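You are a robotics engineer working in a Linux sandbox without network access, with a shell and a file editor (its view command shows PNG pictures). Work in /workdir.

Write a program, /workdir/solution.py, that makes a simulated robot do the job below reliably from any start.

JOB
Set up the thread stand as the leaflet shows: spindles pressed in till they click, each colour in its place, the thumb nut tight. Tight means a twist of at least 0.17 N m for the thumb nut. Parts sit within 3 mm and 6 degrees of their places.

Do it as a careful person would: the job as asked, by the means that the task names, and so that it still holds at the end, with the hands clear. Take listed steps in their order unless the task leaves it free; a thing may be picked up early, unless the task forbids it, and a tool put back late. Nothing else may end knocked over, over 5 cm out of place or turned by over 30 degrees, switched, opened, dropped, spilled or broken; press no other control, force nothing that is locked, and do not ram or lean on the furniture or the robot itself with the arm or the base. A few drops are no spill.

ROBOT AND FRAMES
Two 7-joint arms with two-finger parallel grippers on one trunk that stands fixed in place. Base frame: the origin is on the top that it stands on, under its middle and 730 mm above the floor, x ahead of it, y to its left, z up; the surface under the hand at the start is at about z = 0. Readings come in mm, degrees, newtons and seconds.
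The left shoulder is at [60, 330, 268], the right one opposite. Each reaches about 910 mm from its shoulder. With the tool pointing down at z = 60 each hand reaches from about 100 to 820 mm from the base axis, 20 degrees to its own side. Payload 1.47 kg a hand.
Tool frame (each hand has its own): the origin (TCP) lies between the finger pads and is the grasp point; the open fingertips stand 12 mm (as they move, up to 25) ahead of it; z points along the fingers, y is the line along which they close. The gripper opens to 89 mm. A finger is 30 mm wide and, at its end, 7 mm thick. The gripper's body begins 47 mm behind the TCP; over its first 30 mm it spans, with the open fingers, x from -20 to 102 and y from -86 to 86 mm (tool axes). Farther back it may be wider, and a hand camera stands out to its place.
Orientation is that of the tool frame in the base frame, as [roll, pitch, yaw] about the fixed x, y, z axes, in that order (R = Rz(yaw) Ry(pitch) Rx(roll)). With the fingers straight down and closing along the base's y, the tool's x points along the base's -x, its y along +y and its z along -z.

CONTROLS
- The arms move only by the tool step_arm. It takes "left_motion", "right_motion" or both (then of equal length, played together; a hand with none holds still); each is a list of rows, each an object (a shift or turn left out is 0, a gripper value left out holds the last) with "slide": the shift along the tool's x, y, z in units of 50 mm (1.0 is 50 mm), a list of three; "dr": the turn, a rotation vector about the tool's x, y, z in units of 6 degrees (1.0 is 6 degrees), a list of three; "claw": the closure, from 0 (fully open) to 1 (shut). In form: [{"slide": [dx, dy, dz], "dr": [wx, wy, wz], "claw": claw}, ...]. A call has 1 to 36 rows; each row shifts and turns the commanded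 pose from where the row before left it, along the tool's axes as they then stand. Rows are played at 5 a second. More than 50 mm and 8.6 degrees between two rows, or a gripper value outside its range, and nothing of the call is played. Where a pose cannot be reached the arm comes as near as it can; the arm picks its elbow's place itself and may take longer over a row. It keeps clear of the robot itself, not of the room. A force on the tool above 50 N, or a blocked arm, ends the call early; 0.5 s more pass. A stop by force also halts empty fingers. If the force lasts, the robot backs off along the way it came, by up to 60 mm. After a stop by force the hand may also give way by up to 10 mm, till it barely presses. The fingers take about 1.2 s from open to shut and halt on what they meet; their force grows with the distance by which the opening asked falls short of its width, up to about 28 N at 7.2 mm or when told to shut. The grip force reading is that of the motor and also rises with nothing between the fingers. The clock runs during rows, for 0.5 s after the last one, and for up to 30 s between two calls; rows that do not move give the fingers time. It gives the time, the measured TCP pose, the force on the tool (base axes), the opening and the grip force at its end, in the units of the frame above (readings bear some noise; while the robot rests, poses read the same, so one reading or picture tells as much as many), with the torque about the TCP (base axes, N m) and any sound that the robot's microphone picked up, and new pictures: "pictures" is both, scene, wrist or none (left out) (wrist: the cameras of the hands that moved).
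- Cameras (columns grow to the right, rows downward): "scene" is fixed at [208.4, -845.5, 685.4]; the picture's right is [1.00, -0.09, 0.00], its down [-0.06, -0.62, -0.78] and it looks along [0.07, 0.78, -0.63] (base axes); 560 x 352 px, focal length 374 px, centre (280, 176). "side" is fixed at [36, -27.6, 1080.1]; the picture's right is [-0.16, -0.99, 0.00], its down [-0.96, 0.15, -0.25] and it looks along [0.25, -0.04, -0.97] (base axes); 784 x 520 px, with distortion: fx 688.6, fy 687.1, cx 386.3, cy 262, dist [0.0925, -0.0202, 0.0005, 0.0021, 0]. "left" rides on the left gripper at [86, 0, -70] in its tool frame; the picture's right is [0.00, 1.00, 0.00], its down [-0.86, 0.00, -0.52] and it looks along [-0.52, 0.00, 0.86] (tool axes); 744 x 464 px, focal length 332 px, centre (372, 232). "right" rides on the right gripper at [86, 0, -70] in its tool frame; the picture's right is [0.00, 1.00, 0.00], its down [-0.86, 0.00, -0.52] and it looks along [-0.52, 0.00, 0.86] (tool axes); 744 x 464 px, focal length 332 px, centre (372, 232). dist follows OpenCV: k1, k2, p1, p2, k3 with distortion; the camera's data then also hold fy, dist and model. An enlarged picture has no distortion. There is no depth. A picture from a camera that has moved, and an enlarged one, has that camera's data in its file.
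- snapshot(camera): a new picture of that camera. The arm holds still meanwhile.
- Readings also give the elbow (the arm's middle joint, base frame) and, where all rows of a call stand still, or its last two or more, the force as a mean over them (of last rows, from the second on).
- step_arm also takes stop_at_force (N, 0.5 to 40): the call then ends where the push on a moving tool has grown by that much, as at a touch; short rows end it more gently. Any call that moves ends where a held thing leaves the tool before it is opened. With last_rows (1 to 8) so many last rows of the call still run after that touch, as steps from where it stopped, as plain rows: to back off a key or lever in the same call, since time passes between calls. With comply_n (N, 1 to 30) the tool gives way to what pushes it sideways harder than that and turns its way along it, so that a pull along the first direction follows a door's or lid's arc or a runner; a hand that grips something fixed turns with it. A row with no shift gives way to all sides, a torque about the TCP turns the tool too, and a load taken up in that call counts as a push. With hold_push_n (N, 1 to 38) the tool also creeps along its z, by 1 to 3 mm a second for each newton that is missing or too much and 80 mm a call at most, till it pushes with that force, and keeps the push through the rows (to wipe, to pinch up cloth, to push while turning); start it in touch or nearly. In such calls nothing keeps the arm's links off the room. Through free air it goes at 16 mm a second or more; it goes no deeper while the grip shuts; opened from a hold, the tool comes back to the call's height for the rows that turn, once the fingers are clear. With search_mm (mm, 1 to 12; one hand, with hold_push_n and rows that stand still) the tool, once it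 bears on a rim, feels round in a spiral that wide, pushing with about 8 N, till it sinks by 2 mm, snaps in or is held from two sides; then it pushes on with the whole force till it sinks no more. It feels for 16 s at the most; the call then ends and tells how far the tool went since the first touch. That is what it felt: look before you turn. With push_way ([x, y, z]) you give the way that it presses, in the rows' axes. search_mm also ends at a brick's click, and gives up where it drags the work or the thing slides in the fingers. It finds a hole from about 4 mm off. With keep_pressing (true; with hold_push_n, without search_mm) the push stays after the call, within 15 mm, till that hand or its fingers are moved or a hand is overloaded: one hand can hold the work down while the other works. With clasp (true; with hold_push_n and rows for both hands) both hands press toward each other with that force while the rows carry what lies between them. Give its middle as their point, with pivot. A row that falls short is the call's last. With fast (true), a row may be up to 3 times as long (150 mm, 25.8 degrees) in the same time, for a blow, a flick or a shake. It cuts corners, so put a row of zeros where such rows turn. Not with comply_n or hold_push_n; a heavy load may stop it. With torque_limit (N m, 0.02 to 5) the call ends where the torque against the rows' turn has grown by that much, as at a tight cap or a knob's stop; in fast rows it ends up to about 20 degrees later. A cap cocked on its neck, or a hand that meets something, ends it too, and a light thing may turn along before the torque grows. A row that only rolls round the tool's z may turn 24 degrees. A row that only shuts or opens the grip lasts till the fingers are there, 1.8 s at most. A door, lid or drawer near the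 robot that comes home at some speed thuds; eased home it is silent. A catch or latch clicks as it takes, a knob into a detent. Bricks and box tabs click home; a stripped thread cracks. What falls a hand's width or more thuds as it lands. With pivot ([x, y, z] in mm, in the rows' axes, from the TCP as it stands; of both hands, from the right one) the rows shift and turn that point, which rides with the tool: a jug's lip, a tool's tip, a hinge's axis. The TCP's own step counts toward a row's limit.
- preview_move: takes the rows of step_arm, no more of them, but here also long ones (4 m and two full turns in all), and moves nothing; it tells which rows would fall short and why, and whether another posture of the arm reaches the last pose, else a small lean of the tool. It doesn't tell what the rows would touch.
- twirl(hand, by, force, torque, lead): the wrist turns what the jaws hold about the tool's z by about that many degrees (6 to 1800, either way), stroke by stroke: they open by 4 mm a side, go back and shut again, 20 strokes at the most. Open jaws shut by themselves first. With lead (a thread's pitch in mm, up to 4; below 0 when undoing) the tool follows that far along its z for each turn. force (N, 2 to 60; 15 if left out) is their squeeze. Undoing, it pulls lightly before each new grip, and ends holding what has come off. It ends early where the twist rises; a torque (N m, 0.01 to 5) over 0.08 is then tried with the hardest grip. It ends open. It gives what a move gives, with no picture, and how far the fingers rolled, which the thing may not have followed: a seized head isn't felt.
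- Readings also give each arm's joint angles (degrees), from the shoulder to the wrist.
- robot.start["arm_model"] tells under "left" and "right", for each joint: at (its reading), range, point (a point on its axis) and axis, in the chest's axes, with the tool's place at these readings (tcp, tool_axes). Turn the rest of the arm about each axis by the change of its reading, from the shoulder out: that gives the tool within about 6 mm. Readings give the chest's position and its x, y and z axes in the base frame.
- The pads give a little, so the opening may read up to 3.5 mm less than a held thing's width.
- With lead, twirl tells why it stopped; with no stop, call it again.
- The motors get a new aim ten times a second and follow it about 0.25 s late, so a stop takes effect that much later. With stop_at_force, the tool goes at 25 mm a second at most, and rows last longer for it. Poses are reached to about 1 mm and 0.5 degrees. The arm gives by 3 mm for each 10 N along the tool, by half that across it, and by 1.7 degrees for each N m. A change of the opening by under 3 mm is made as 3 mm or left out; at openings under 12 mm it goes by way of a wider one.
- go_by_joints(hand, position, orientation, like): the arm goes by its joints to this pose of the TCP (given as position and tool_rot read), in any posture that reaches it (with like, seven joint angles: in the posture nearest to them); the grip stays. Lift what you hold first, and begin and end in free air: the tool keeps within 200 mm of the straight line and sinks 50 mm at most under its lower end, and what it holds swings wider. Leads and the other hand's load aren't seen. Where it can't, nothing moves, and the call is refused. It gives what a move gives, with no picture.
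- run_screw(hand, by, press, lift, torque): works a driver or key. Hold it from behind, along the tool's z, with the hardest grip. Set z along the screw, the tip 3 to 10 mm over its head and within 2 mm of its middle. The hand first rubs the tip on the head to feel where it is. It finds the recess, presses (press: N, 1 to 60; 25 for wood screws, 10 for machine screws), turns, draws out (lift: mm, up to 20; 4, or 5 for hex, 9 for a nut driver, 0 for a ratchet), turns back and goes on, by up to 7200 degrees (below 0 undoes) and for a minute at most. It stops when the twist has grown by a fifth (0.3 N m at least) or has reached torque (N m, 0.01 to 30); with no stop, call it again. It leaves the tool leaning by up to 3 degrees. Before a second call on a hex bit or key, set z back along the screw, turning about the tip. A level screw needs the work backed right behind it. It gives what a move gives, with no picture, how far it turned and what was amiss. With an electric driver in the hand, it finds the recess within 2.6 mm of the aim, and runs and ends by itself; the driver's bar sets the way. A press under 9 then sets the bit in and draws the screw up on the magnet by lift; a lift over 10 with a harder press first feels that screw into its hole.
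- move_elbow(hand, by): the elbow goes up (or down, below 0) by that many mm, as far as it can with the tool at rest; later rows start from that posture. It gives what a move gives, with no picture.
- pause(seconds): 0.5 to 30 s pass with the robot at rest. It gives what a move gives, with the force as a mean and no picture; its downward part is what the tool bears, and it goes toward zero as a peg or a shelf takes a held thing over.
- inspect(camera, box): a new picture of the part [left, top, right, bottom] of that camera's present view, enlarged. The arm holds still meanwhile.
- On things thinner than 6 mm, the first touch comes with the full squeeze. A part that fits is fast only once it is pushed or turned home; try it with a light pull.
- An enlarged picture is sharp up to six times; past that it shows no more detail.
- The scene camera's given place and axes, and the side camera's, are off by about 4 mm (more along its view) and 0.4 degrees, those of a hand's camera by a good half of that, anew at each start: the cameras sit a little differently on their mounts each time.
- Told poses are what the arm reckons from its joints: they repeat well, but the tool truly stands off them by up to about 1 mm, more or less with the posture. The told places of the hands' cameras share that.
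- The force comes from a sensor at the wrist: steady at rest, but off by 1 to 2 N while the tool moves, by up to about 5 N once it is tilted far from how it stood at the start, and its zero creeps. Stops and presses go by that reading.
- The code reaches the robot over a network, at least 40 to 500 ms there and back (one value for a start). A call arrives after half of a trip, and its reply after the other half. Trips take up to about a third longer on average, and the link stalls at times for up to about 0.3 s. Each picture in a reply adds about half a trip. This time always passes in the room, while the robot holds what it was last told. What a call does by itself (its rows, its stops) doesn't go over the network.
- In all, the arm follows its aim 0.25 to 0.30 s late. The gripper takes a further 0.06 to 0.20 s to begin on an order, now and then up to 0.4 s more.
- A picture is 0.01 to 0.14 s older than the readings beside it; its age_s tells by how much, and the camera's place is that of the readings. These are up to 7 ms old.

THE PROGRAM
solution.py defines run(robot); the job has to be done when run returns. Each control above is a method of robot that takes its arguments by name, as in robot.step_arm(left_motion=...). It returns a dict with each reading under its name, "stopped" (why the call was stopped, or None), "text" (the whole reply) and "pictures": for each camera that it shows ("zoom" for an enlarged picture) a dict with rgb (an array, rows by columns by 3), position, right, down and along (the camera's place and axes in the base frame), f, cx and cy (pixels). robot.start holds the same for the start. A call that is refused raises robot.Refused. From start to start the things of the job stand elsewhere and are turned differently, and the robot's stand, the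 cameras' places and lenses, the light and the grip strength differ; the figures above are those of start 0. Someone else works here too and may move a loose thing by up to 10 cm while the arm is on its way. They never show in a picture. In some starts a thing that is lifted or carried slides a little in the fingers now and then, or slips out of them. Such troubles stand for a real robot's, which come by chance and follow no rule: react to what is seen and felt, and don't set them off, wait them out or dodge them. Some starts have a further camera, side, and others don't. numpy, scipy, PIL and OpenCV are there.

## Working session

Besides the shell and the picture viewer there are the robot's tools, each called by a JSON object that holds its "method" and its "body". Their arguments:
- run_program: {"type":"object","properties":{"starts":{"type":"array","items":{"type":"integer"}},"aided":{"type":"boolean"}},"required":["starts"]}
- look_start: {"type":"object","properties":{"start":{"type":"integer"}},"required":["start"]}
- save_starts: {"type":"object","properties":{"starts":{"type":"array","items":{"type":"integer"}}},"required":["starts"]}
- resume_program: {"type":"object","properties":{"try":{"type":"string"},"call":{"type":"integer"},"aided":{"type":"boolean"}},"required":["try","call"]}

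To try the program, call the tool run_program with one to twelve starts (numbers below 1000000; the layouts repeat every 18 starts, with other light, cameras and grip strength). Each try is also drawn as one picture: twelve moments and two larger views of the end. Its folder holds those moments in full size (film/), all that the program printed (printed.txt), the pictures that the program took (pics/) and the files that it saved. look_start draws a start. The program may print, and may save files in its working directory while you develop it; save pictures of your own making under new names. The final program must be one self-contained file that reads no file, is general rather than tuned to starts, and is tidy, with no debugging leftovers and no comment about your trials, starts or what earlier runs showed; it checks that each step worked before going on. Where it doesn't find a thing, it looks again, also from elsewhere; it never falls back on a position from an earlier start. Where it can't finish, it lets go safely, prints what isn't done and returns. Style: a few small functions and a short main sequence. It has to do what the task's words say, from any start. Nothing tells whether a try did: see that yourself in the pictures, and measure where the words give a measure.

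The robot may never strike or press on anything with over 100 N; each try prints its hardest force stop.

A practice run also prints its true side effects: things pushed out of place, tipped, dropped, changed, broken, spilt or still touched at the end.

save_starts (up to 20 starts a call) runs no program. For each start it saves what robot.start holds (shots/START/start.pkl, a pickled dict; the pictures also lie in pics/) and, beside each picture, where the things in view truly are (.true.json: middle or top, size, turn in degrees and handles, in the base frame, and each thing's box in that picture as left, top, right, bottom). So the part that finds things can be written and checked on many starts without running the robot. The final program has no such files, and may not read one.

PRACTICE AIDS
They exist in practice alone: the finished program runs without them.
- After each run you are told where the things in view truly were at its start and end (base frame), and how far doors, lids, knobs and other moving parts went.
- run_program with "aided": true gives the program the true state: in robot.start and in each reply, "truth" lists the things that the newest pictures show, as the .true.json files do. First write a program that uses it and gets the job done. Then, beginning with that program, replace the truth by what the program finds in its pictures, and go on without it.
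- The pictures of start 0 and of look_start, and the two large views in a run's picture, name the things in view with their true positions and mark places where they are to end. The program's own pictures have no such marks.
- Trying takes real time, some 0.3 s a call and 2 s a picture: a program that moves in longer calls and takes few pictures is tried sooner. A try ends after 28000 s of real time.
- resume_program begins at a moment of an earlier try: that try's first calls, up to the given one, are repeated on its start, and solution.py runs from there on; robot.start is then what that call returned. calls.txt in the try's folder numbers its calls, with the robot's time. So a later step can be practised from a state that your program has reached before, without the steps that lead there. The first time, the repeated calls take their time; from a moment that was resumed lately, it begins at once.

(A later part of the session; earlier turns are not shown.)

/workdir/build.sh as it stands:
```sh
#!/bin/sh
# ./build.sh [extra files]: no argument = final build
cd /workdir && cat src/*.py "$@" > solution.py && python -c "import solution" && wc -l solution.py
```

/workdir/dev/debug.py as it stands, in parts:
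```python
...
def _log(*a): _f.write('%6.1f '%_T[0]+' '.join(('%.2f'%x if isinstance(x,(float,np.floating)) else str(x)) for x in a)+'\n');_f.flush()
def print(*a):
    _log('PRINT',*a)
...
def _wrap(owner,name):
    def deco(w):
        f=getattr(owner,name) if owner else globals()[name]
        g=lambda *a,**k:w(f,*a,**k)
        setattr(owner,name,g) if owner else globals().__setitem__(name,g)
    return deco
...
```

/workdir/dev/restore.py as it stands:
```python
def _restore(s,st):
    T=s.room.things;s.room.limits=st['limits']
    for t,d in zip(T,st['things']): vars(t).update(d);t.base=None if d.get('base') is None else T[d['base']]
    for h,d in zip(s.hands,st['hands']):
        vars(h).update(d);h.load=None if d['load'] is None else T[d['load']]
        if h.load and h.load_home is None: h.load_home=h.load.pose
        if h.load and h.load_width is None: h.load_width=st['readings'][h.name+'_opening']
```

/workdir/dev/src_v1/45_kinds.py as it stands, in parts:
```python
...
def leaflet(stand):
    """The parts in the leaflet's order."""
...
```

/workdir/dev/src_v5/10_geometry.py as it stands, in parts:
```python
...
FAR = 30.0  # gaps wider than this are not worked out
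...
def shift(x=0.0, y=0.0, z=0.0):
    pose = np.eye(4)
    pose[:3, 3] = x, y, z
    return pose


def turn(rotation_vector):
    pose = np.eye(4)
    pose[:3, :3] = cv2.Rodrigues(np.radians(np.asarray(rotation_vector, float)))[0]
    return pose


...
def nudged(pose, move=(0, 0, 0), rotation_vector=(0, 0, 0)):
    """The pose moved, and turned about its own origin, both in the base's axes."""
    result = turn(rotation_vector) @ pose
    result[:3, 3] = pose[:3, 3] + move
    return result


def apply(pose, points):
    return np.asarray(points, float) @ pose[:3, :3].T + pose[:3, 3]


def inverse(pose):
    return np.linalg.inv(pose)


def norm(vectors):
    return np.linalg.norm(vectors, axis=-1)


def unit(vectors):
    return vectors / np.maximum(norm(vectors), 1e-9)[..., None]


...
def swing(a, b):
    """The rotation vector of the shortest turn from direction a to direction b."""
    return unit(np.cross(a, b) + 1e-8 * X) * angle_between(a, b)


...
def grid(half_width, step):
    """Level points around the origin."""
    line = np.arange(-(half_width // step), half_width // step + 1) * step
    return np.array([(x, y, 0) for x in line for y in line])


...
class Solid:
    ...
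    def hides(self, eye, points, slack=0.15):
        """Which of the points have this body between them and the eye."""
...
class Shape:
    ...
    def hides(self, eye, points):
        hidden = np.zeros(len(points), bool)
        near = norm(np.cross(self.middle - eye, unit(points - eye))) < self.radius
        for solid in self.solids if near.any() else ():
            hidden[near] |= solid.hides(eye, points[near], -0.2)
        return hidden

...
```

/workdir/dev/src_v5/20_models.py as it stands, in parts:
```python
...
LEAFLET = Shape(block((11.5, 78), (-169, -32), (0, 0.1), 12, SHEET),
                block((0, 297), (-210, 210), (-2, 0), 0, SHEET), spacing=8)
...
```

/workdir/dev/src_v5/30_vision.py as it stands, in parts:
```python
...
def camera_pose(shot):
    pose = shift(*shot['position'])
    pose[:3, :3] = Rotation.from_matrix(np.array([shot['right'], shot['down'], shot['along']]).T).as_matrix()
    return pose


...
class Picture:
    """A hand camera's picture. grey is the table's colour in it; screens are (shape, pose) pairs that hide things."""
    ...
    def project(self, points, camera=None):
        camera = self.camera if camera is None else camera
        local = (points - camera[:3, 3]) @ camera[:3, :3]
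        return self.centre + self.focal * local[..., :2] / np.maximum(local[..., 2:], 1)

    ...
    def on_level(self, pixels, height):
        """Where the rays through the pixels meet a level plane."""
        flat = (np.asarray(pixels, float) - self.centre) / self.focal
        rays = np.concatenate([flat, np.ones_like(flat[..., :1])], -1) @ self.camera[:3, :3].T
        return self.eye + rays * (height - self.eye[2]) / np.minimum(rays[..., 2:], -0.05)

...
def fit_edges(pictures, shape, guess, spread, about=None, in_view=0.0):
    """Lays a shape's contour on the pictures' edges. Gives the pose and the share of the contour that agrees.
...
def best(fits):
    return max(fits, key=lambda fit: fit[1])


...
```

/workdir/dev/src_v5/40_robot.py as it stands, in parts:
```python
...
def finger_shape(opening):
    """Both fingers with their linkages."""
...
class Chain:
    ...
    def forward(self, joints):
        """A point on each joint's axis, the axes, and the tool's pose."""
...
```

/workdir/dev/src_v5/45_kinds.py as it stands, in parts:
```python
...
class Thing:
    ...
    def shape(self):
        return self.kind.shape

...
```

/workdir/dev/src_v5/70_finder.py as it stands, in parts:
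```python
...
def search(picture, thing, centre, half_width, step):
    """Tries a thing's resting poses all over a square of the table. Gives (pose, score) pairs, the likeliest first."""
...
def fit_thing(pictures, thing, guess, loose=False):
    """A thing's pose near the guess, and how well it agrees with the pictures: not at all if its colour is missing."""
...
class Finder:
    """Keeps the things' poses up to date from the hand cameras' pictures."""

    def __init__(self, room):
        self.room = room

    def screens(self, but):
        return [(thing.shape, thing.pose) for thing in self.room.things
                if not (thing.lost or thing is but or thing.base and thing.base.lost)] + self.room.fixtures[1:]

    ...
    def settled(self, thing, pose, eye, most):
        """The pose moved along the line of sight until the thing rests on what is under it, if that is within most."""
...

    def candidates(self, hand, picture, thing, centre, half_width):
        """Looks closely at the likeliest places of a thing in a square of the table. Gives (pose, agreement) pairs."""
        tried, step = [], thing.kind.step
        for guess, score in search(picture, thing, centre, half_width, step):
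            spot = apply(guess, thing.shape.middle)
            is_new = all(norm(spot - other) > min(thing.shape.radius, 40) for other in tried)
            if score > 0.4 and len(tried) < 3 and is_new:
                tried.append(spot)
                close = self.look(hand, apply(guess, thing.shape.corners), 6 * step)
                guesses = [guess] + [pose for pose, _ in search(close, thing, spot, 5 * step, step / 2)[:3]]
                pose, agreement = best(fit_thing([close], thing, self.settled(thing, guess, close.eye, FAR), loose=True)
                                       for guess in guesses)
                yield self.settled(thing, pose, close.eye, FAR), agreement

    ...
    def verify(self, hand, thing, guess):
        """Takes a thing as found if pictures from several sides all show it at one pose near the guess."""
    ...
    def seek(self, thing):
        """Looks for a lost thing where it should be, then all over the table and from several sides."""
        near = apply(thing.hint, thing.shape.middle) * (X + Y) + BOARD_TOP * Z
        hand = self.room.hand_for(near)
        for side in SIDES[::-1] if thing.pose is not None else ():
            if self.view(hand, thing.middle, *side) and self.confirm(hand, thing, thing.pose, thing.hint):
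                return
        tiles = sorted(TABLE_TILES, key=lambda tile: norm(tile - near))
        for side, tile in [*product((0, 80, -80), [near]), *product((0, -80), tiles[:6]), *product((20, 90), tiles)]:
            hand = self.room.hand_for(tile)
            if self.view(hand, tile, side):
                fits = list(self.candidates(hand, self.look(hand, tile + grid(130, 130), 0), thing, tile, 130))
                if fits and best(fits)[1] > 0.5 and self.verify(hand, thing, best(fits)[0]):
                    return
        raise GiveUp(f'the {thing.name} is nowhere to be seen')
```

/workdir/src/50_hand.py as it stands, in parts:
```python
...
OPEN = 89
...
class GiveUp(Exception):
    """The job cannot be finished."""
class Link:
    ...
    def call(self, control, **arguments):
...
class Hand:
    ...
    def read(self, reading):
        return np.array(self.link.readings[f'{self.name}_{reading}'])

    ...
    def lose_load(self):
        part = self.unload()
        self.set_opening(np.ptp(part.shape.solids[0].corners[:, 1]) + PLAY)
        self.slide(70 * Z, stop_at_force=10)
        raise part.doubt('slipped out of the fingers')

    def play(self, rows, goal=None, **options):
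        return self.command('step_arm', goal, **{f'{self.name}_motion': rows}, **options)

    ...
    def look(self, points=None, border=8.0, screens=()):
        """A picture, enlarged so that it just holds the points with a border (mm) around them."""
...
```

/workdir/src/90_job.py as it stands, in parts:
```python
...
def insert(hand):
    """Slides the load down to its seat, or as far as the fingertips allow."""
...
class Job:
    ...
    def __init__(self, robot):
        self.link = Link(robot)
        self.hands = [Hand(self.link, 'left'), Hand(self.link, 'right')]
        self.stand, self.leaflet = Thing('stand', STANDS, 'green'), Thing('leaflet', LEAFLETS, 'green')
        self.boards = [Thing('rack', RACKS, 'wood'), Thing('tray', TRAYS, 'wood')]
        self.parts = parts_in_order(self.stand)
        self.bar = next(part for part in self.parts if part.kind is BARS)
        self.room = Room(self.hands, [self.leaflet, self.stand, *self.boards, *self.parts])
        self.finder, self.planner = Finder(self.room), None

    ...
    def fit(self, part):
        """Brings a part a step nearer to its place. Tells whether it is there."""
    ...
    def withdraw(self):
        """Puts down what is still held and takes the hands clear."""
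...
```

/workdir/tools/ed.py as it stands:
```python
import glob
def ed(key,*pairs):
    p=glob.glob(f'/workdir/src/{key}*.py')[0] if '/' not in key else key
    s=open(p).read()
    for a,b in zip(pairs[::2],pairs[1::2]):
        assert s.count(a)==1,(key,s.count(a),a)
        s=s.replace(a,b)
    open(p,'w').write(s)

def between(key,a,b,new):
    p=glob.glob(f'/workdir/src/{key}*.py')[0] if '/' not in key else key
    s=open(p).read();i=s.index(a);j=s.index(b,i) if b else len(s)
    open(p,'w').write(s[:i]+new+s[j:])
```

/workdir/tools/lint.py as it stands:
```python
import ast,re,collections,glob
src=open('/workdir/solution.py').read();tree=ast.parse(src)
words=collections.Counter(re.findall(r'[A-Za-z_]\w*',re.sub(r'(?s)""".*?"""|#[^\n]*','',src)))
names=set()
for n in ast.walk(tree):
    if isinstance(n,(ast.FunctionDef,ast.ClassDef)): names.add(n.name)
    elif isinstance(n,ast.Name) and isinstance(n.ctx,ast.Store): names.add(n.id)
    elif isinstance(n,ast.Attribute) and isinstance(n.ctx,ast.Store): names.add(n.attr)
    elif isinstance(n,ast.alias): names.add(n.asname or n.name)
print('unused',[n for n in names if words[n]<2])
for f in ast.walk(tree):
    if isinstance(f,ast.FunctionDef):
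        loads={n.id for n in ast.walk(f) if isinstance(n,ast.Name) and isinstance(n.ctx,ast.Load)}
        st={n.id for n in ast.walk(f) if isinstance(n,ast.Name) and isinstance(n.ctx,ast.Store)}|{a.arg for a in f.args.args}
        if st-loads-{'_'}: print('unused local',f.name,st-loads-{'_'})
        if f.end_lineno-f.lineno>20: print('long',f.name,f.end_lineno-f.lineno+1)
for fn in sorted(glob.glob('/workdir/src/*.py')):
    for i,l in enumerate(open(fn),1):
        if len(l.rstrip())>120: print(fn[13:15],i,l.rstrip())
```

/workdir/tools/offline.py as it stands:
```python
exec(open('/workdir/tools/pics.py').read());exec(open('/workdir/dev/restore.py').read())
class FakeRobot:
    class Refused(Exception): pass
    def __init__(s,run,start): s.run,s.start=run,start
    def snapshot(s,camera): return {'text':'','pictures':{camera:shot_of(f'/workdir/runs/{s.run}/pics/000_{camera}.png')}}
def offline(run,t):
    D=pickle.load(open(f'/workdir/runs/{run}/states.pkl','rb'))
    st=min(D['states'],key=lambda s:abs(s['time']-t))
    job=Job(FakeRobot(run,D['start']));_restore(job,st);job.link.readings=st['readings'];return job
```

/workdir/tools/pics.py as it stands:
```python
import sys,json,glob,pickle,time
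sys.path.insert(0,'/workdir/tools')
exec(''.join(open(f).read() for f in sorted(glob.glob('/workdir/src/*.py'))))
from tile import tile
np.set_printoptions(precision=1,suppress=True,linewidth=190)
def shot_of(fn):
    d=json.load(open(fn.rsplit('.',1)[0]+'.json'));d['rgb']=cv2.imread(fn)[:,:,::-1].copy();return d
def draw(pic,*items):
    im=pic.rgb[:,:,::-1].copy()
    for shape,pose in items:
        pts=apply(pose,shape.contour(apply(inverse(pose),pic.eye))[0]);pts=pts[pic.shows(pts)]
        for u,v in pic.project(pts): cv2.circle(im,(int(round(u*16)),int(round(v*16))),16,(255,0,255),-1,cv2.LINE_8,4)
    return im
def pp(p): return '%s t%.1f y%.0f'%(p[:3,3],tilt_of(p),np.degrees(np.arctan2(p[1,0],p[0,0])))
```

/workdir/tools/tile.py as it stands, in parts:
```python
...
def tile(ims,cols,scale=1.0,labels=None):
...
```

```bash
cd /workdir; cat > /tmp/b.py <<'EOF'
exec(open('/workdir/tools/offline.py').read())
job=offline('028_start108',645.5)
hand=job.hands[0];room=job.room;part=hand.load
def pic(n,hand,opening=8,scr=()):
    shot=shot_of(f'/workdir/runs/027_start108/pics/{n}_zoom.png')
    tool = camera_pose(shot) @ inverse(hand.told_mount)
    return Picture(shot, tool @ hand.mount, hand.grey, [(finger_shape(opening), tool),*scr]),tool
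hand.load=None;part.hint=part.pose
ims=[]
PP=[pic(n,hand,89,job.finder.screens(part))[0] for n in (491,510,529)]
P=PP[0]
F=search(P,part,np.array([361,-112,8.]),20,4)[:3]
for g,s in F:
    g=job.finder.settled(part,g,P.eye,FAR)
    p,a=fit_thing([P],part,g,loose=True);p=job.finder.settled(part,p,P.eye,FAR);print(round(s,2),round(a,2),pp(p),apply(p,part.shape.middle))
    sight=unit(apply(p,part.shape.middle)-P.eye)
    q,a=best(fit_thing(PP,part,nudged(p,d*sight),loose=True) for d in (0,-12,12));print('  old',round(a,2),pp(q),apply(q,part.shape.middle))
    about=shift(*apply(p,part.shape.middle))@turn(swing(Z,-sight))
    q,a=fit_edges(PP,part.shape,p,(3,3,15,12,12,1),about,0.6);print('  new',round(a,2),pp(q),apply(q,part.shape.middle))
    q,a=fit_thing(PP,part,q,loose=True);print('  new2',round(a,2),pp(q),apply(q,part.shape.middle))
    ims+=[draw(x,(part.shape,q)) for x in PP]
cv2.imwrite('/tmp/t.png',tile(ims[:3],3,0.7))
EOF
python /tmp/b.py
```

```text
0.69 0.63 [ 398.2 -180.9  120.8] t121.2 y-151 [ 359.8 -105.4   69.5]
  old 0.31 [ 404.5 -165.   118. ] t128.0 y-144 [362.6 -99.2  57. ]
  new 0.24 [ 397.3 -180.4  121.5] t121.8 y-151 [ 359.2 -105.4   69.4]
  new2 0.32 [ 400.4 -183.8  113. ] t117.1 y-149 [ 359.6 -105.8   67.9]
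0.64 0.64 [ 397.9 -180.5  121.3] t121.4 y-150 [ 359.7 -105.2   69.7]
  old 0.35 [ 398.2 -183.7  132.6] t122.1 y-150 [ 360.3 -108.8   80.1]
  new 0.25 [ 397.3 -180.5  121.7] t121.8 y-151 [ 359.3 -105.5   69.5]
  new2 0.31 [ 400.5 -183.9  113. ] t117.1 y-149 [ 359.6 -105.8   67.9]
0.6 0.66 [322.2 -28.3  30.7] t85.1 y30 [ 370.5 -114.3   39.1]
  old 0.35 [323.8 -31.1  30.7] t85.9 y30 [ 372.3 -117.1   37.7]
  new 0.35 [323.5 -30.3  30.8] t85.9 y29 [ 371.8 -116.4   37.9]
  new2 0.42 [326.4 -35.6  31.2] t86.0 y29 [ 374.8 -121.7   38.1]
```

```bash
cd /workdir && head -11 /tmp/b.py > /tmp/c.py && cat >> /tmp/c.py <<'EOF'
R=[]
for roll in range(0,90,15):
  for tilt in (90,94):
    g=shift(366,-118,33)@turn(-151*Z)@turn(tilt*X)@turn(roll*Z)@shift(*-part.shape.middle)
    q,a=fit_thing(PP,part,g,loose=True);R.append((q,a));print(roll,tilt,round(a,2),pp(q),apply(q,part.shape.middle),[round(fit_thing([x],part,q)[1],2) for x in PP])
q=best(R)[0]
cv2.imwrite('/tmp/t.png',tile([draw(x,(part.shape,q)) for x in PP],3,0.7))
EOF
python /tmp/c.py | sed 's/np.float64//g'
```

```text
0 90 0.41 [ 413.4 -205.5   33.6] t91.5 y-152 [ 365.7 -118.8   31. ] [(0.37), (0.54), (0.4)]
0 94 0.44 [ 415.8 -203.7   38.5] t93.0 y-151 [ 366.9 -117.8   33.4] [(0.47), (0.66), (0.39)]
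15 90 0.56 [ 415.1 -203.9   36.3] t92.5 y-152 [ 366.7 -117.6   32.1] [(0.52), (0.84), (0.56)]
15 94 0.6 [ 415.1 -203.9   36.4] t92.5 y-152 [ 366.7 -117.6   32.1] [(0.52), (0.84), (0.59)]
30 90 0.78 [ 414.8 -204.2   37.4] t92.3 y-153 [ 366.4 -117.9   33.5] [(0.85), (0.89), (0.89)]
30 94 0.79 [ 414.8 -204.2   37.5] t92.3 y-153 [ 366.4 -117.9   33.5] [(0.85), (0.9), (0.89)]
45 90 0.8 [ 414.8 -204.2   37.5] t92.3 y-153 [ 366.4 -117.9   33.4] [(0.85), (0.9), (0.89)]
45 94 0.8 [ 414.8 -204.2   37.5] t92.3 y-153 [ 366.4 -118.    33.5] [(0.85), (0.89), (0.88)]
60 90 0.81 [ 414.7 -204.3   37.3] t92.3 y-153 [ 366.4 -118.    33.3] [(0.86), (0.89), (0.88)]
60 94 0.81 [ 414.9 -204.4   37.4] t92.3 y-153 [ 366.5 -118.2   33.5] [(0.85), (0.9), (0.89)]
75 90 0.59 [ 414.8 -204.2   35.7] t92.1 y-153 [ 366.3 -118.    32.1] [(0.65), (0.56), (0.94)]
75 94 0.56 [ 414.8 -204.3   35.3] t92.1 y-154 [ 366.3 -118.1   31.6] [(0.56), (0.51), (0.94)]
```

View /tmp/t.png

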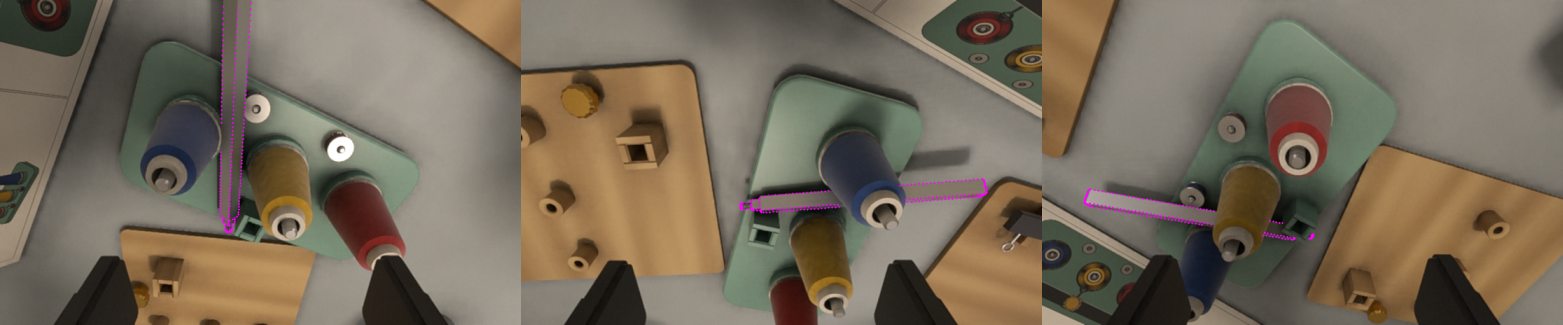

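```bash
cd /workdir && cat > /tmp/e.py <<'EOF'
import sys; sys.path.insert(0,'/workdir/tools')
from ed import *
ed('70','''    def __init__(self, room):
        self.room = room
''','''    def __init__(self, room, leaflet):
        self.room, self.leaflet = room, leaflet
''','''    def candidates(self, hand''','''    def is_on_leaflet(self, picture, spot):
        """Whether a spot is seen against the leaflet, whose edges and lines look much like rods."""
        behind, to_leaflet = picture.on_level(picture.project(spot + grid(12, 12)), 0), inverse(self.leaflet.pose)
        return LEAFLET.hides(apply(to_leaflet, picture.eye), apply(to_leaflet, behind)).any()

    def candidates(self, hand''',
'''            if score > 0.4 and len(tried) < 3 and is_new:''',
'''            if score > 0.4 and len(tried) < 3 and is_new and not (thing.is_rod and self.is_on_leaflet(picture, spot)):''',
'''                fits = list(self.candidates(hand, self.look(hand, tile + grid(130, 130), 0), thing, tile, 130))
                if fits and best(fits)[1] > 0.5 and self.verify(hand, thing, best(fits)[0]):
                    return
''','''                fits = self.candidates(hand, self.look(hand, tile + grid(130, 130), 0), thing, tile, 130)
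                for pose, agreement in sorted(fits, key=lambda fit: -fit[1]):
                    if agreement > 0.5 and self.verify(hand, thing, pose):
                        return
''')
ed('90','Finder(self.room)','Finder(self.room, self.leaflet)')
EOF
python /tmp/e.py
cat > dev/forcedrop.py <<'EOF'

_DROPPED=set();_RNG=np.random.default_rng()
@_wrap(Hand,'swing_to')
def _(f,s,pose,joints):
    p=s.load
    if p and p.name not in _DROPPED and norm((pose-p.place)[:2,3])<80:
        _DROPPED.add(p.name)
        j=s.joints+(joints-s.joints)*_RNG.uniform(.15,.95)
        f(s,s.chain.forward(j)[2],j)
        _log('DROP',p.name,p.middle)
        s.play([{'claw':1-(s.opening+20)/OPEN},{},{},{'claw':1.0}]+[{}]*6)
        s.lose_load()
    f(s,pose,joints)
@_wrap(Finder,'view')
def _(f,s,*a,**k):
    if _T0 and _T[0]-_T0[0]>700: raise GiveUp('too long')
    return f(s,*a,**k)
_T0=[]
@_wrap(Job,'persist')
def _(f,s,step,part):
    if step!=s.fit:
        _T0.clear()
        return f(s,step,part) if step!=s.square_up else None
    if part.host is not s.stand and not part.host.done: return
    _T0[:]=[_T[0]]
    try: f(s,step,part);_log('RESULT ok',part.name,round(_T[0]-_T0[0]))
    except GiveUp as e:
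        key={'cone':part.colour+' thread cone','bobbin':part.name}.get(part.name.split()[-1],part.name.split()[-1])
        s.link.call('snapshot',camera='scene')
        _log('RESULT FAIL',part.name,round(_T[0]-_T0[0]),e,[(t['centre'],t['tilt']) for t in _TR if t['name'].endswith(key)])
        _T0.clear();s.withdraw()
        for t in s.room.things: t.hint=None
        part.pose=shift(-900,0,0)
EOF
./build.sh dev/debug.py dev/forcedrop.py; python tools/lint.py | head
```

```text
1969 solution.py
unused []
long fit_edges 25
long stance 24
50 105         """Works out from the narrower grip how far the load has slid down. Lets it go if it is seated, else lifts it."""
```

{"method": "run_program", "body": {"starts": [0,19,38,57,76,95,96,97,98,99], "aided": true}}

```text
start 0: the program ran to its end; ended at 6041 s after 3124 calls; force stops 0; side effects: none; picture: runs/031_start0/film.png
truly, at the start (base frame, mm): thread stand base middle [315.0, -98.0, 25.0], turned 9.0 degrees; cone holder middle [374.0, 68.0, 21.0], turned -92.0 degrees; red thread cone middle [321.0, -353.0, 47.0], turned 18.0 degrees; cone holder middle [424.0, 161.0, 25.0], turned 49.0 degrees; yellow thread cone middle [307.0, -447.0, 47.0], turned -84.0 degrees; cone holder middle [247.0, 234.0, 25.0], turned -112.0 degrees; blue thread cone middle [189.0, -266.0, 45.0], turned -175.0 degrees; red bobbin middle [188.0, -436.0, 11.0], turned 166.0 degrees; blue bobbin middle [278.0, -280.0, 14.0], turned 57.0 degrees; mast middle [405.0, 240.0, 107.0], turned -90.0 degrees; thread guide bar middle [397.0, -359.0, 25.0], turned -84.0 degrees; spindle middle [310.0, 255.0, 58.0], turned -90.0 degrees; spindle middle [310.0, 190.0, 58.0], turned -90.0 degrees; spindle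 middle [310.0, 125.0, 58.0], turned -90.0 degrees; thumb nut middle [362.0, 287.0, 19.0], turned -64.0 degrees; leaflet middle [577.0, -63.0, 133.0], turned -91.0 degrees
truly, at the end (base frame, mm): thread stand base middle [294.0, -474.0, 29.0], turned -21.0 degrees; cone holder middle [428.0, -393.0, 17.0], turned 62.0 degrees; red thread cone middle [194.0, -584.0, 47.0], turned 7.0 degrees; cone holder middle [291.0, -482.0, 61.0], turned -34.0 degrees; yellow thread cone middle [187.0, -645.0, 47.0], turned -107.0 degrees; cone holder middle [316.0, -509.0, 45.0], turned -10.0 degrees; blue thread cone middle [362.0, -508.0, 75.0], turned 39.0 degrees; red bobbin middle [242.0, -504.0, 33.0], turned -116.0 degrees; blue bobbin middle [312.0, -532.0, 32.0], turned 40.0 degrees; mast middle [312.0, -297.0, 6.0], turned -81.0 degrees; thread guide bar middle [321.0, -661.0, 13.0], turned -74.0 degrees; spindle middle [362.0, -508.0, 74.0], turned 46.0 degrees; spindle middle [292.0, -482.0, 75.0], turned -31.0 degrees; spindle middle [282.0, -474.0, 41.0], turned -84.0 degrees; thumb nut middle [361.0, 288.0, 19.0], turned -63.0 degrees; parts board middle [215.0, -588.0, 10.0], turned -109.0 degrees

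start 19: the program ran to its end; ended at 3668 s after 1734 calls; force stops 1, the hardest at 77 N; side effects: none; picture: runs/031_start19/film.png
truly, at the start (base frame, mm): thread stand base middle [291.0, -27.0, 25.0], turned -21.0 degrees; cone holder middle [456.0, 231.0, 25.0], turned -146.0 degrees; red thread cone middle [382.0, -231.0, 47.0], turned 160.0 degrees; cone holder middle [237.0, 226.0, 23.0], turned 25.0 degrees; yellow thread cone middle [249.0, -408.0, 44.0], turned -93.0 degrees; cone holder middle [308.0, 229.0, 25.0], turned 18.0 degrees; blue thread cone middle [234.0, -226.0, 44.0], turned -103.0 degrees; red bobbin middle [389.0, -315.0, 14.0], turned 57.0 degrees; blue bobbin middle [305.0, -290.0, 14.0], turned -77.0 degrees; mast middle [447.0, 273.0, 107.0], turned -85.0 degrees; thread guide bar middle [461.0, -300.0, 25.0], turned -83.0 degrees; spindle middle [352.0, 280.0, 58.0], turned -85.0 degrees; spindle middle [357.0, 216.0, 58.0], turned -85.0 degrees; spindle middle [362.0, 151.0, 58.0], turned -85.0 degrees; thumb nut middle [307.0, 300.0, 19.0], turned -1.0 degrees; leaflet middle [630.0, -35.0, 133.0], turned -90.0 degrees
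truly, at the end (base frame, mm): thread stand base middle [291.0, -27.0, 25.0], turned -21.0 degrees; cone holder middle [358.0, -63.0, 49.0], turned -104.0 degrees; red thread cone middle [218.0, -10.0, 71.0], turned -103.0 degrees; cone holder middle [288.0, -36.0, 49.0], turned -102.0 degrees; yellow thread cone middle [289.0, -35.0, 71.0], turned -11.0 degrees; cone holder middle [104.0, 87.0, 14.0], turned 103.0 degrees; blue thread cone middle [359.0, -63.0, 71.0], turned 66.0 degrees; red bobbin middle [240.0, -58.0, 26.0], turned -77.0 degrees; blue bobbin middle [309.0, -84.0, 26.0], turned -24.0 degrees; mast middle [356.0, 61.0, 99.0], turned -101.0 degrees; thread guide bar middle [461.0, -300.0, 25.0], turned -83.0 degrees; spindle middle [409.0, 91.0, 9.0], turned 160.0 degrees; spindle middle [288.0, -37.0, 70.0], turned -71.0 degrees; spindle middle [358.0, 36.0, 4.0], turned -132.0 degrees; thumb nut middle [307.0, 300.0, 19.0], turned -1.0 degrees; parts board middle [372.0, 217.0, 21.0], turned -85.0 degrees

start 38: the program ran to its end; ended at 2989 s after 1371 calls; force stops 0; side effects: stand mast is still touched; picture: runs/031_start38/film.png
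truly, at the start (base frame, mm): thread stand base middle [242.0, -98.0, 25.0], turned 172.0 degrees; cone holder middle [463.0, 261.0, 21.0], turned 38.0 degrees; red thread cone middle [200.0, -247.0, 45.0], turned 7.0 degrees; cone holder middle [253.0, 87.0, 25.0], turned 114.0 degrees; yellow thread cone middle [188.0, -322.0, 44.0], turned -97.0 degrees; cone holder middle [270.0, 246.0, 25.0], turned -108.0 degrees; blue thread cone middle [322.0, -264.0, 47.0], turned -97.0 degrees; red bobbin middle [256.0, -332.0, 14.0], turned 8.0 degrees; blue bobbin middle [210.0, -411.0, 14.0], turned -128.0 degrees; mast middle [400.0, 226.0, 107.0], turned -94.0 degrees; thread guide bar middle [411.0, -354.0, 25.0], turned -97.0 degrees; spindle middle [306.0, 247.0, 58.0], turned -94.0 degrees; spindle middle [302.0, 183.0, 58.0], turned -94.0 degrees; spindle middle [297.0, 118.0, 58.0], turned -94.0 degrees; thumb nut middle [395.0, 139.0, 19.0], turned 85.0 degrees; leaflet middle [580.0, -85.0, 133.0], turned -90.0 degrees
truly, at the end (base frame, mm): thread stand base middle [242.0, -98.0, 25.0], turned 172.0 degrees; cone holder middle [318.0, -98.0, 49.0], turned 62.0 degrees; red thread cone middle [319.0, -98.0, 71.0], turned 16.0 degrees; cone holder middle [170.0, -78.0, 49.0], turned 106.0 degrees; yellow thread cone middle [244.0, -90.0, 71.0], turned 109.0 degrees; cone holder middle [244.0, -89.0, 49.0], turned -132.0 degrees; blue thread cone middle [171.0, -77.0, 71.0], turned 36.0 degrees; red bobbin middle [286.0, -57.0, 26.0], turned 52.0 degrees; blue bobbin middle [211.0, -47.0, 26.0], turned -80.0 degrees; mast middle [319.0, 367.0, 339.0], turned -82.0 degrees; thread guide bar middle [415.0, -356.0, 25.0], turned -103.0 degrees; spindle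 middle [169.0, -78.0, 70.0], turned 164.0 degrees; spindle middle [244.0, -89.0, 71.0], turned 136.0 degrees; spindle middle [318.0, -99.0, 70.0], turned 151.0 degrees; thumb nut middle [383.0, 146.0, 19.0], turned 91.0 degrees; parts board middle [327.0, -343.0, 10.0], turned -97.0 degrees

start 57: the program ran to its end; ended at 2553 s after 1302 calls; force stops 0; side effects: none; picture: runs/031_start57/film.png
truly, at the start (base frame, mm): thread stand base middle [326.0, -93.0, 25.0], turned 39.0 degrees; cone holder middle [436.0, 259.0, 25.0], turned -66.0 degrees; red thread cone middle [290.0, -381.0, 47.0], turned -103.0 degrees; cone holder middle [183.0, 256.0, 21.0], turned -166.0 degrees; yellow thread cone middle [273.0, -457.0, 47.0], turned -103.0 degrees; cone holder middle [345.0, 167.0, 25.0], turned -5.0 degrees; blue thread cone middle [308.0, -305.0, 47.0], turned -103.0 degrees; red bobbin middle [205.0, -449.0, 14.0], turned 11.0 degrees; blue bobbin middle [191.0, -284.0, 10.0], turned 71.0 degrees; mast middle [402.0, 214.0, 107.0], turned -93.0 degrees; thread guide bar middle [387.0, -403.0, 25.0], turned -103.0 degrees; spindle middle [308.0, 234.0, 58.0], turned -93.0 degrees; spindle middle [304.0, 169.0, 58.0], turned -93.0 degrees; spindle middle [301.0, 104.0, 58.0], turned -93.0 degrees; thumb nut middle [441.0, 165.0, 19.0], turned 45.0 degrees; leaflet middle [578.0, -75.0, 133.0], turned -90.0 degrees
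truly, at the end (base frame, mm): thread stand base middle [325.0, -94.0, 25.0], turned 38.0 degrees; cone holder middle [273.0, -149.0, 49.0], turned 58.0 degrees; red thread cone middle [273.0, -149.0, 71.0], turned 143.0 degrees; cone holder middle [332.0, -102.0, 49.0], turned 160.0 degrees; yellow thread cone middle [332.0, -102.0, 71.0], turned -53.0 degrees; cone holder middle [391.0, -56.0, 49.0], turned -23.0 degrees; blue thread cone middle [391.0, -55.0, 71.0], turned -41.0 degrees; red bobbin middle [324.0, -154.0, 26.0], turned -88.0 degrees; blue bobbin middle [384.0, -108.0, 26.0], turned -50.0 degrees; mast middle [391.0, 115.0, 107.0], turned -110.0 degrees; thread guide bar middle [387.0, -403.0, 25.0], turned -103.0 degrees; spindle middle [390.0, -56.0, 70.0], turned -137.0 degrees; spindle middle [331.0, -102.0, 70.0], turned 89.0 degrees; spindle middle [272.0, -148.0, 70.0], turned 75.0 degrees; thumb nut middle [441.0, 165.0, 19.0], turned 45.0 degrees; parts board middle [305.0, -384.0, 10.0], turned -103.0 degrees
solution.py:1852: UserWarning: Gimbal lock detected. Setting third angle to zero since it is not possible to uniquely determine all angles.
  g=lambda *a,**k:w(f,*a,**k)

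start 76: the program ran to its end; ended at 3606 s after 1600 calls; force stops 0; side effects: stand yellow was dropped, not set down; stand blue was dropped, not set down; stand red was dropped, not set down; picture: runs/031_start76/film.png
truly, at the start (base frame, mm): thread stand base middle [196.0, 25.0, 25.0], turned -117.0 degrees; cone holder middle [161.0, 356.0, 25.0], turned 23.0 degrees; red thread cone middle [260.0, -260.0, 47.0], turned -90.0 degrees; cone holder middle [395.0, 267.0, 25.0], turned 144.0 degrees; yellow thread cone middle [155.0, -367.0, 45.0], turned -2.0 degrees; cone holder middle [309.0, 332.0, 25.0], turned 167.0 degrees; blue thread cone middle [166.0, -168.0, 47.0], turned -30.0 degrees; red bobbin middle [219.0, -336.0, 14.0], turned -91.0 degrees; blue bobbin middle [266.0, -337.0, 14.0], turned 14.0 degrees; mast middle [348.0, 346.0, 107.0], turned -87.0 degrees; thread guide bar middle [360.0, -260.0, 25.0], turned -90.0 degrees; spindle middle [253.0, 356.0, 58.0], turned -87.0 degrees; spindle middle [256.0, 291.0, 58.0], turned -87.0 degrees; spindle middle [259.0, 226.0, 58.0], turned -87.0 degrees; thumb nut middle [312.0, 212.0, 19.0], turned 9.0 degrees; parts board middle [275.0, -260.0, 10.0], turned -90.0 degrees
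truly, at the end (base frame, mm): thread stand base middle [196.0, 25.0, 25.0], turned -117.0 degrees; red thread cone middle [413.0, 39.0, 19.0], turned 30.0 degrees; cone holder middle [230.0, 39.0, 37.0], turned 62.0 degrees; yellow thread cone middle [186.0, 29.0, 71.0], turned 64.0 degrees; cone holder middle [221.0, 96.0, 49.0], turned -32.0 degrees; blue thread cone middle [152.0, -37.0, 71.0], turned 8.0 degrees; red bobbin middle [170.0, 79.0, 26.0], turned 8.0 degrees; blue bobbin middle [137.0, 13.0, 26.0], turned -77.0 degrees; mast middle [233.0, 6.0, 119.0], turned -118.0 degrees; thread guide bar middle [223.0, 11.0, 204.0], turned -116.0 degrees; spindle middle [153.0, -37.0, 70.0], turned 59.0 degrees; spindle middle [203.0, 163.0, 4.0], turned -105.0 degrees; spindle middle [292.0, 68.0, 4.0], turned 154.0 degrees; thumb nut middle [233.0, 6.0, 219.0], turned -103.0 degrees; parts board middle [271.0, 291.0, 21.0], turned -87.0 degrees; parts board middle [275.0, -260.0, 10.0], turned -90.0 degrees

start 95: the program ran to its end; ended at 3973 s after 1668 calls; force stops 1, the hardest at 50 N; side effects: none; picture: runs/031_start95/film.png
truly, at the start (base frame, mm): thread stand base middle [308.0, -30.0, 25.0], turned -8.0 degrees; cone holder middle [433.0, 223.0, 25.0], turned 175.0 degrees; red thread cone middle [321.0, -337.0, 47.0], turned -115.0 degrees; cone holder middle [448.0, 172.0, 22.0], turned -13.0 degrees; yellow thread cone middle [309.0, -421.0, 47.0], turned -84.0 degrees; cone holder middle [207.0, 270.0, 25.0], turned -56.0 degrees; blue thread cone middle [282.0, -242.0, 47.0], turned 34.0 degrees; red bobbin middle [194.0, -349.0, 14.0], turned 33.0 degrees; blue bobbin middle [238.0, -340.0, 14.0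], turned -102.0 degrees; mast middle [394.0, 246.0, 107.0], turned -92.0 degrees; thread guide bar middle [399.0, -333.0, 25.0], turned -84.0 degrees; spindle middle [300.0, 265.0, 58.0], turned -92.0 degrees; spindle middle [297.0, 201.0, 58.0], turned -92.0 degrees; spindle middle [295.0, 136.0, 58.0], turned -92.0 degrees; thumb nut middle [410.0, 109.0, 19.0], turned -30.0 degrees; leaflet middle [580.0, -85.0, 133.0], turned -90.0 degrees
truly, at the end (base frame, mm): thread stand base middle [304.0, 7.0, 25.0], turned -11.0 degrees; cone holder middle [304.0, 0.0, 49.0], turned 39.0 degrees; red thread cone middle [230.0, 14.0, 71.0], turned 105.0 degrees; cone holder middle [230.0, 13.0, 49.0], turned -102.0 degrees; yellow thread cone middle [304.0, -1.0, 71.0], turned -148.0 degrees; cone holder middle [341.0, 78.0, 16.0], turned 60.0 degrees; blue thread cone middle [374.0, -19.0, 71.0], turned 129.0 degrees; red bobbin middle [258.0, -32.0, 26.0], turned -79.0 degrees; blue bobbin middle [332.0, -46.0, 26.0], turned 56.0 degrees; mast middle [312.0, 48.0, 119.0], turned 79.0 degrees; thread guide bar middle [414.0, -334.0, 25.0], turned -82.0 degrees; spindle middle [376.0, -18.0, 70.0], turned 123.0 degrees; spindle middle [263.0, 93.0, 8.0], turned -97.0 degrees; spindle middle [270.0, 83.0, 4.0], turned 80.0 degrees; thumb nut middle [410.0, 109.0, 19.0], turned -30.0 degrees; parts board middle [315.0, -342.0, 10.0], turned -84.0 degrees

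start 96: the program ran to its end; ended at 3805 s after 1570 calls; force stops 0; side effects: none; picture: runs/031_start96/film.png
truly, at the start (base frame, mm): thread stand base middle [358.0, -35.0, 25.0], turned -169.0 degrees; cone holder middle [233.0, 247.0, 21.0], turned 90.0 degrees; red thread cone middle [305.0, -415.0, 47.0], turned -171.0 degrees; cone holder middle [412.0, 190.0, 25.0], turned -74.0 degrees; yellow thread cone middle [407.0, -373.0, 47.0], turned 11.0 degrees; cone holder middle [438.0, 281.0, 25.0], turned 170.0 degrees; blue thread cone middle [405.0, -259.0, 47.0], turned -61.0 degrees; red bobbin middle [237.0, -415.0, 6.0], turned 76.0 degrees; blue bobbin middle [317.0, -290.0, 14.0], turned 114.0 degrees; mast middle [453.0, 240.0, 107.0], turned -91.0 degrees; thread guide bar middle [473.0, -363.0, 25.0], turned -91.0 degrees; spindle middle [358.0, 256.0, 58.0], turned -91.0 degrees; spindle middle [358.0, 191.0, 58.0], turned -91.0 degrees; spindle middle [357.0, 126.0, 58.0], turned -91.0 degrees; thumb nut middle [432.0, 104.0, 19.0], turned 59.0 degrees; leaflet middle [630.0, -85.0, 133.0], turned -90.0 degrees
truly, at the end (base frame, mm): thread stand base middle [358.0, -35.0, 25.0], turned -169.0 degrees; cone holder middle [261.0, 31.0, 14.0], turned 90.0 degrees; red thread cone middle [414.0, -119.0, 31.0], turned 148.0 degrees; cone holder middle [384.0, 68.0, 18.0], turned -12.0 degrees; yellow thread cone middle [357.0, -25.0, 71.0], turned 42.0 degrees; cone holder middle [413.0, 62.0, 19.0], turned 137.0 degrees; blue thread cone middle [283.0, -39.0, 71.0], turned 71.0 degrees; red bobbin middle [386.0, 18.0, 26.0], turned 171.0 degrees; blue bobbin middle [313.0, 3.0, 26.0], turned 100.0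 degrees; mast middle [366.0, -76.0, 119.0], turned 101.0 degrees; thread guide bar middle [364.0, -65.0, 205.0], turned -169.0 degrees; spindle middle [283.0, -40.0, 70.0], turned 12.0 degrees; spindle middle [400.0, 46.0, 4.0], turned 107.0 degrees; spindle middle [356.0, -26.0, 70.0], turned -68.0 degrees; thumb nut middle [395.0, -32.0, 31.0], turned 0.0 degrees; parts board middle [389.0, -361.0, 10.0], turned -91.0 degrees

start 97: the program ran to its end; ended at 3281 s after 1325 calls; force stops 1, the hardest at 96 N; side effects: stand yellow was dropped, not set down; stand red was dropped, not set down; stand blue was dropped, not set down; picture: runs/031_start97/film.png
truly, at the start (base frame, mm): thread stand base middle [234.0, -90.0, 25.0], turned 134.0 degrees; cone holder middle [135.0, 131.0, 22.0], turned 122.0 degrees; red thread cone middle [271.0, -366.0, 47.0], turned -93.0 degrees; cone holder middle [174.0, 232.0, 25.0], turned -12.0 degrees; yellow thread cone middle [147.0, -276.0, 44.0], turned -172.0 degrees; cone holder middle [308.0, 101.0, 25.0], turned -18.0 degrees; blue thread cone middle [228.0, -283.0, 47.0], turned -173.0 degrees; red bobbin middle [212.0, -350.0, 14.0], turned -95.0 degrees; blue bobbin middle [154.0, -347.0, 10.0], turned 80.0 degrees; mast middle [345.0, 252.0, 107.0], turned -86.0 degrees; thread guide bar middle [370.0, -371.0, 25.0], turned -93.0 degrees; spindle middle [249.0, 261.0, 58.0], turned -86.0 degrees; spindle middle [254.0, 196.0, 58.0], turned -86.0 degrees; spindle middle [258.0, 131.0, 58.0], turned -86.0 degrees; thumb nut middle [203.0, 286.0, 19.0], turned 21.0 degrees; parts board middle [269.0, 197.0, 21.0], turned -86.0 degrees
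truly, at the end (base frame, mm): thread stand base middle [234.0, -90.0, 25.0], turned 134.0 degrees; cone holder middle [241.0, -83.0, 49.0], turned 128.0 degrees; red thread cone middle [294.0, -138.0, 71.0], turned -45.0 degrees; cone holder middle [189.0, -29.0, 49.0], turned -35.0 degrees; yellow thread cone middle [241.0, -82.0, 71.0], turned -117.0 degrees; cone holder middle [294.0, -137.0, 49.0], turned 33.0 degrees; blue thread cone middle [254.0, -240.0, 20.0], turned 89.0 degrees; red bobbin middle [294.0, -84.0, 26.0], turned 138.0 degrees; blue bobbin middle [242.0, -30.0, 26.0], turned 116.0 degrees; mast middle [204.0, -119.0, 119.0], turned 134.0 degrees; thread guide bar middle [212.0, -111.0, 205.0], turned -48.0 degrees; spindle middle [189.0, -29.0, 70.0], turned 120.0 degrees; spindle middle [241.0, -83.0, 70.0], turned -101.0 degrees; spindle middle [293.0, -137.0, 70.0], turned -54.0 degrees; thumb nut middle [417.0, -123.0, 11.0], turned 38.0 degrees; parts board middle [286.0, -367.0, 10.0], turned -93.0 degrees
solution.py:1852: UserWarning: Gimbal lock detected. Setting third angle to zero since it is not possible to uniquely determine all angles.
  g=lambda *a,**k:w(f,*a,**k)

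start 98: the program ran to its end; ended at 2854 s after 1319 calls; force stops 0; side effects: stand yellow was dropped, not set down; stand red was dropped, not set down; stand mast was dropped, not set down; picture: runs/031_start98/film.png
truly, at the start (base frame, mm): thread stand base middle [311.0, 24.0, 25.0], turned 3.0 degrees; cone holder middle [351.0, 375.0, 25.0], turned -7.0 degrees; red thread cone middle [311.0, -258.0, 47.0], turned -165.0 degrees; cone holder middle [267.0, 220.0, 25.0], turned 53.0 degrees; yellow thread cone middle [290.0, -359.0, 47.0], turned -60.0 degrees; cone holder middle [368.0, 171.0, 21.0], turned 91.0 degrees; blue thread cone middle [355.0, -183.0, 47.0], turned -76.0 degrees; red bobbin middle [222.0, -357.0, 14.0], turned -113.0 degrees; blue bobbin middle [246.0, -185.0, 14.0], turned 146.0 degrees; mast middle [405.0, 340.0, 107.0], turned -90.0 degrees; thread guide bar middle [425.0, -272.0, 25.0], turned -89.0 degrees; spindle middle [310.0, 355.0, 58.0], turned -90.0 degrees; spindle middle [310.0, 290.0, 58.0], turned -90.0 degrees; spindle middle [310.0, 225.0, 58.0], turned -90.0 degrees; thumb nut middle [366.0, 232.0, 19.0], turned 8.0 degrees; leaflet middle [580.0, 15.0, 133.0], turned -90.0 degrees
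truly, at the end (base frame, mm): thread stand base middle [302.0, 67.0, 25.0], turned -21.0 degrees; cone holder middle [321.0, 313.0, 22.0], turned -159.0 degrees; red thread cone middle [230.0, 92.0, 71.0], turned -95.0 degrees; cone holder middle [300.0, 66.0, 49.0], turned -20.0 degrees; yellow thread cone middle [300.0, 65.0, 71.0], turned -108.0 degrees; cone holder middle [371.0, 39.0, 49.0], turned 128.0 degrees; blue thread cone middle [371.0, 38.0, 71.0], turned 3.0 degrees; red bobbin middle [237.0, 48.0, 30.0], turned -119.0 degrees; blue bobbin middle [295.0, 13.0, 26.0], turned 16.0 degrees; mast middle [317.0, 107.0, 119.0], turned -21.0 degrees; thread guide bar middle [425.0, -272.0, 25.0], turned -89.0 degrees; spindle middle [342.0, 332.0, 12.0], turned 25.0 degrees; spindle middle [309.0, 178.0, 4.0], turned 89.0 degrees; spindle middle [367.0, 155.0, 4.0], turned 76.0 degrees; thumb nut middle [366.0, 232.0, 19.0], turned 8.0 degrees; parts board middle [325.0, 290.0, 21.0], turned -90.0 degrees

start 99: the program ran to its end; ended at 3543 s after 1408 calls; force stops 0; side effects: stand red was dropped, not set down; stand blue was dropped, not set down; stand yellow was dropped, not set down; picture: runs/031_start99/film.png
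truly, at the start (base frame, mm): thread stand base middle [239.0, -95.0, 25.0], turned -18.0 degrees; cone holder middle [158.0, 235.0, 25.0], turned 6.0 degrees; red thread cone middle [260.0, -360.0, 47.0], turned -90.0 degrees; cone holder middle [230.0, 191.0, 25.0], turned 99.0 degrees; yellow thread cone middle [260.0, -438.0, 47.0], turned -90.0 degrees; cone holder middle [147.0, 96.0, 21.0], turned -110.0 degrees; blue thread cone middle [259.0, -235.0, 44.0], turned -111.0 degrees; red bobbin middle [152.0, -367.0, 14.0], turned -4.0 degrees; blue bobbin middle [137.0, -434.0, 6.0], turned 112.0 degrees; mast middle [361.0, 235.0, 107.0], turned -88.0 degrees; thread guide bar middle [360.0, -360.0, 25.0], turned -90.0 degrees; spindle middle [266.0, 247.0, 58.0], turned -88.0 degrees; spindle middle [268.0, 182.0, 58.0], turned -88.0 degrees; spindle middle [270.0, 117.0, 58.0], turned -88.0 degrees; thumb nut middle [326.0, 235.0, 19.0], turned 161.0 degrees; leaflet middle [530.0, -85.0, 133.0], turned -90.0 degrees
truly, at the end (base frame, mm): thread stand base middle [239.0, -95.0, 25.0], turned -18.0 degrees; cone holder middle [308.0, -128.0, 49.0], turned -31.0 degrees; red thread cone middle [300.0, 359.0, 39.0], turned -114.0 degrees; cone holder middle [165.0, -82.0, 49.0], turned 111.0 degrees; yellow thread cone middle [237.0, -105.0, 71.0], turned 108.0 degrees; cone holder middle [236.0, -105.0, 49.0], turned 2.0 degrees; blue thread cone middle [308.0, -127.0, 71.0], turned 172.0 degrees; red bobbin middle [189.0, -128.0, 26.0], turned 13.0 degrees; blue bobbin middle [260.0, -151.0, 26.0], turned -35.0 degrees; mast middle [360.0, 176.0, 107.0], turned -107.0 degrees; thread guide bar middle [359.0, -360.0, 25.0], turned -91.0 degrees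; spindle middle [307.0, -128.0, 70.0], turned 20.0 degrees; spindle middle [236.0, -105.0, 70.0], turned -140.0 degrees; spindle middle [165.0, -81.0, 70.0], turned 13.0 degrees; thumb nut middle [326.0, 235.0, 19.0], turned 161.0 degrees; parts board middle [275.0, -360.0, 10.0], turned -90.0 degrees
solution.py:1852: UserWarning: Gimbal lock detected. Setting third angle to zero since it is not possible to uniquely determine all angles.
  g=lambda *a,**k:w(f,*a,**k)
```

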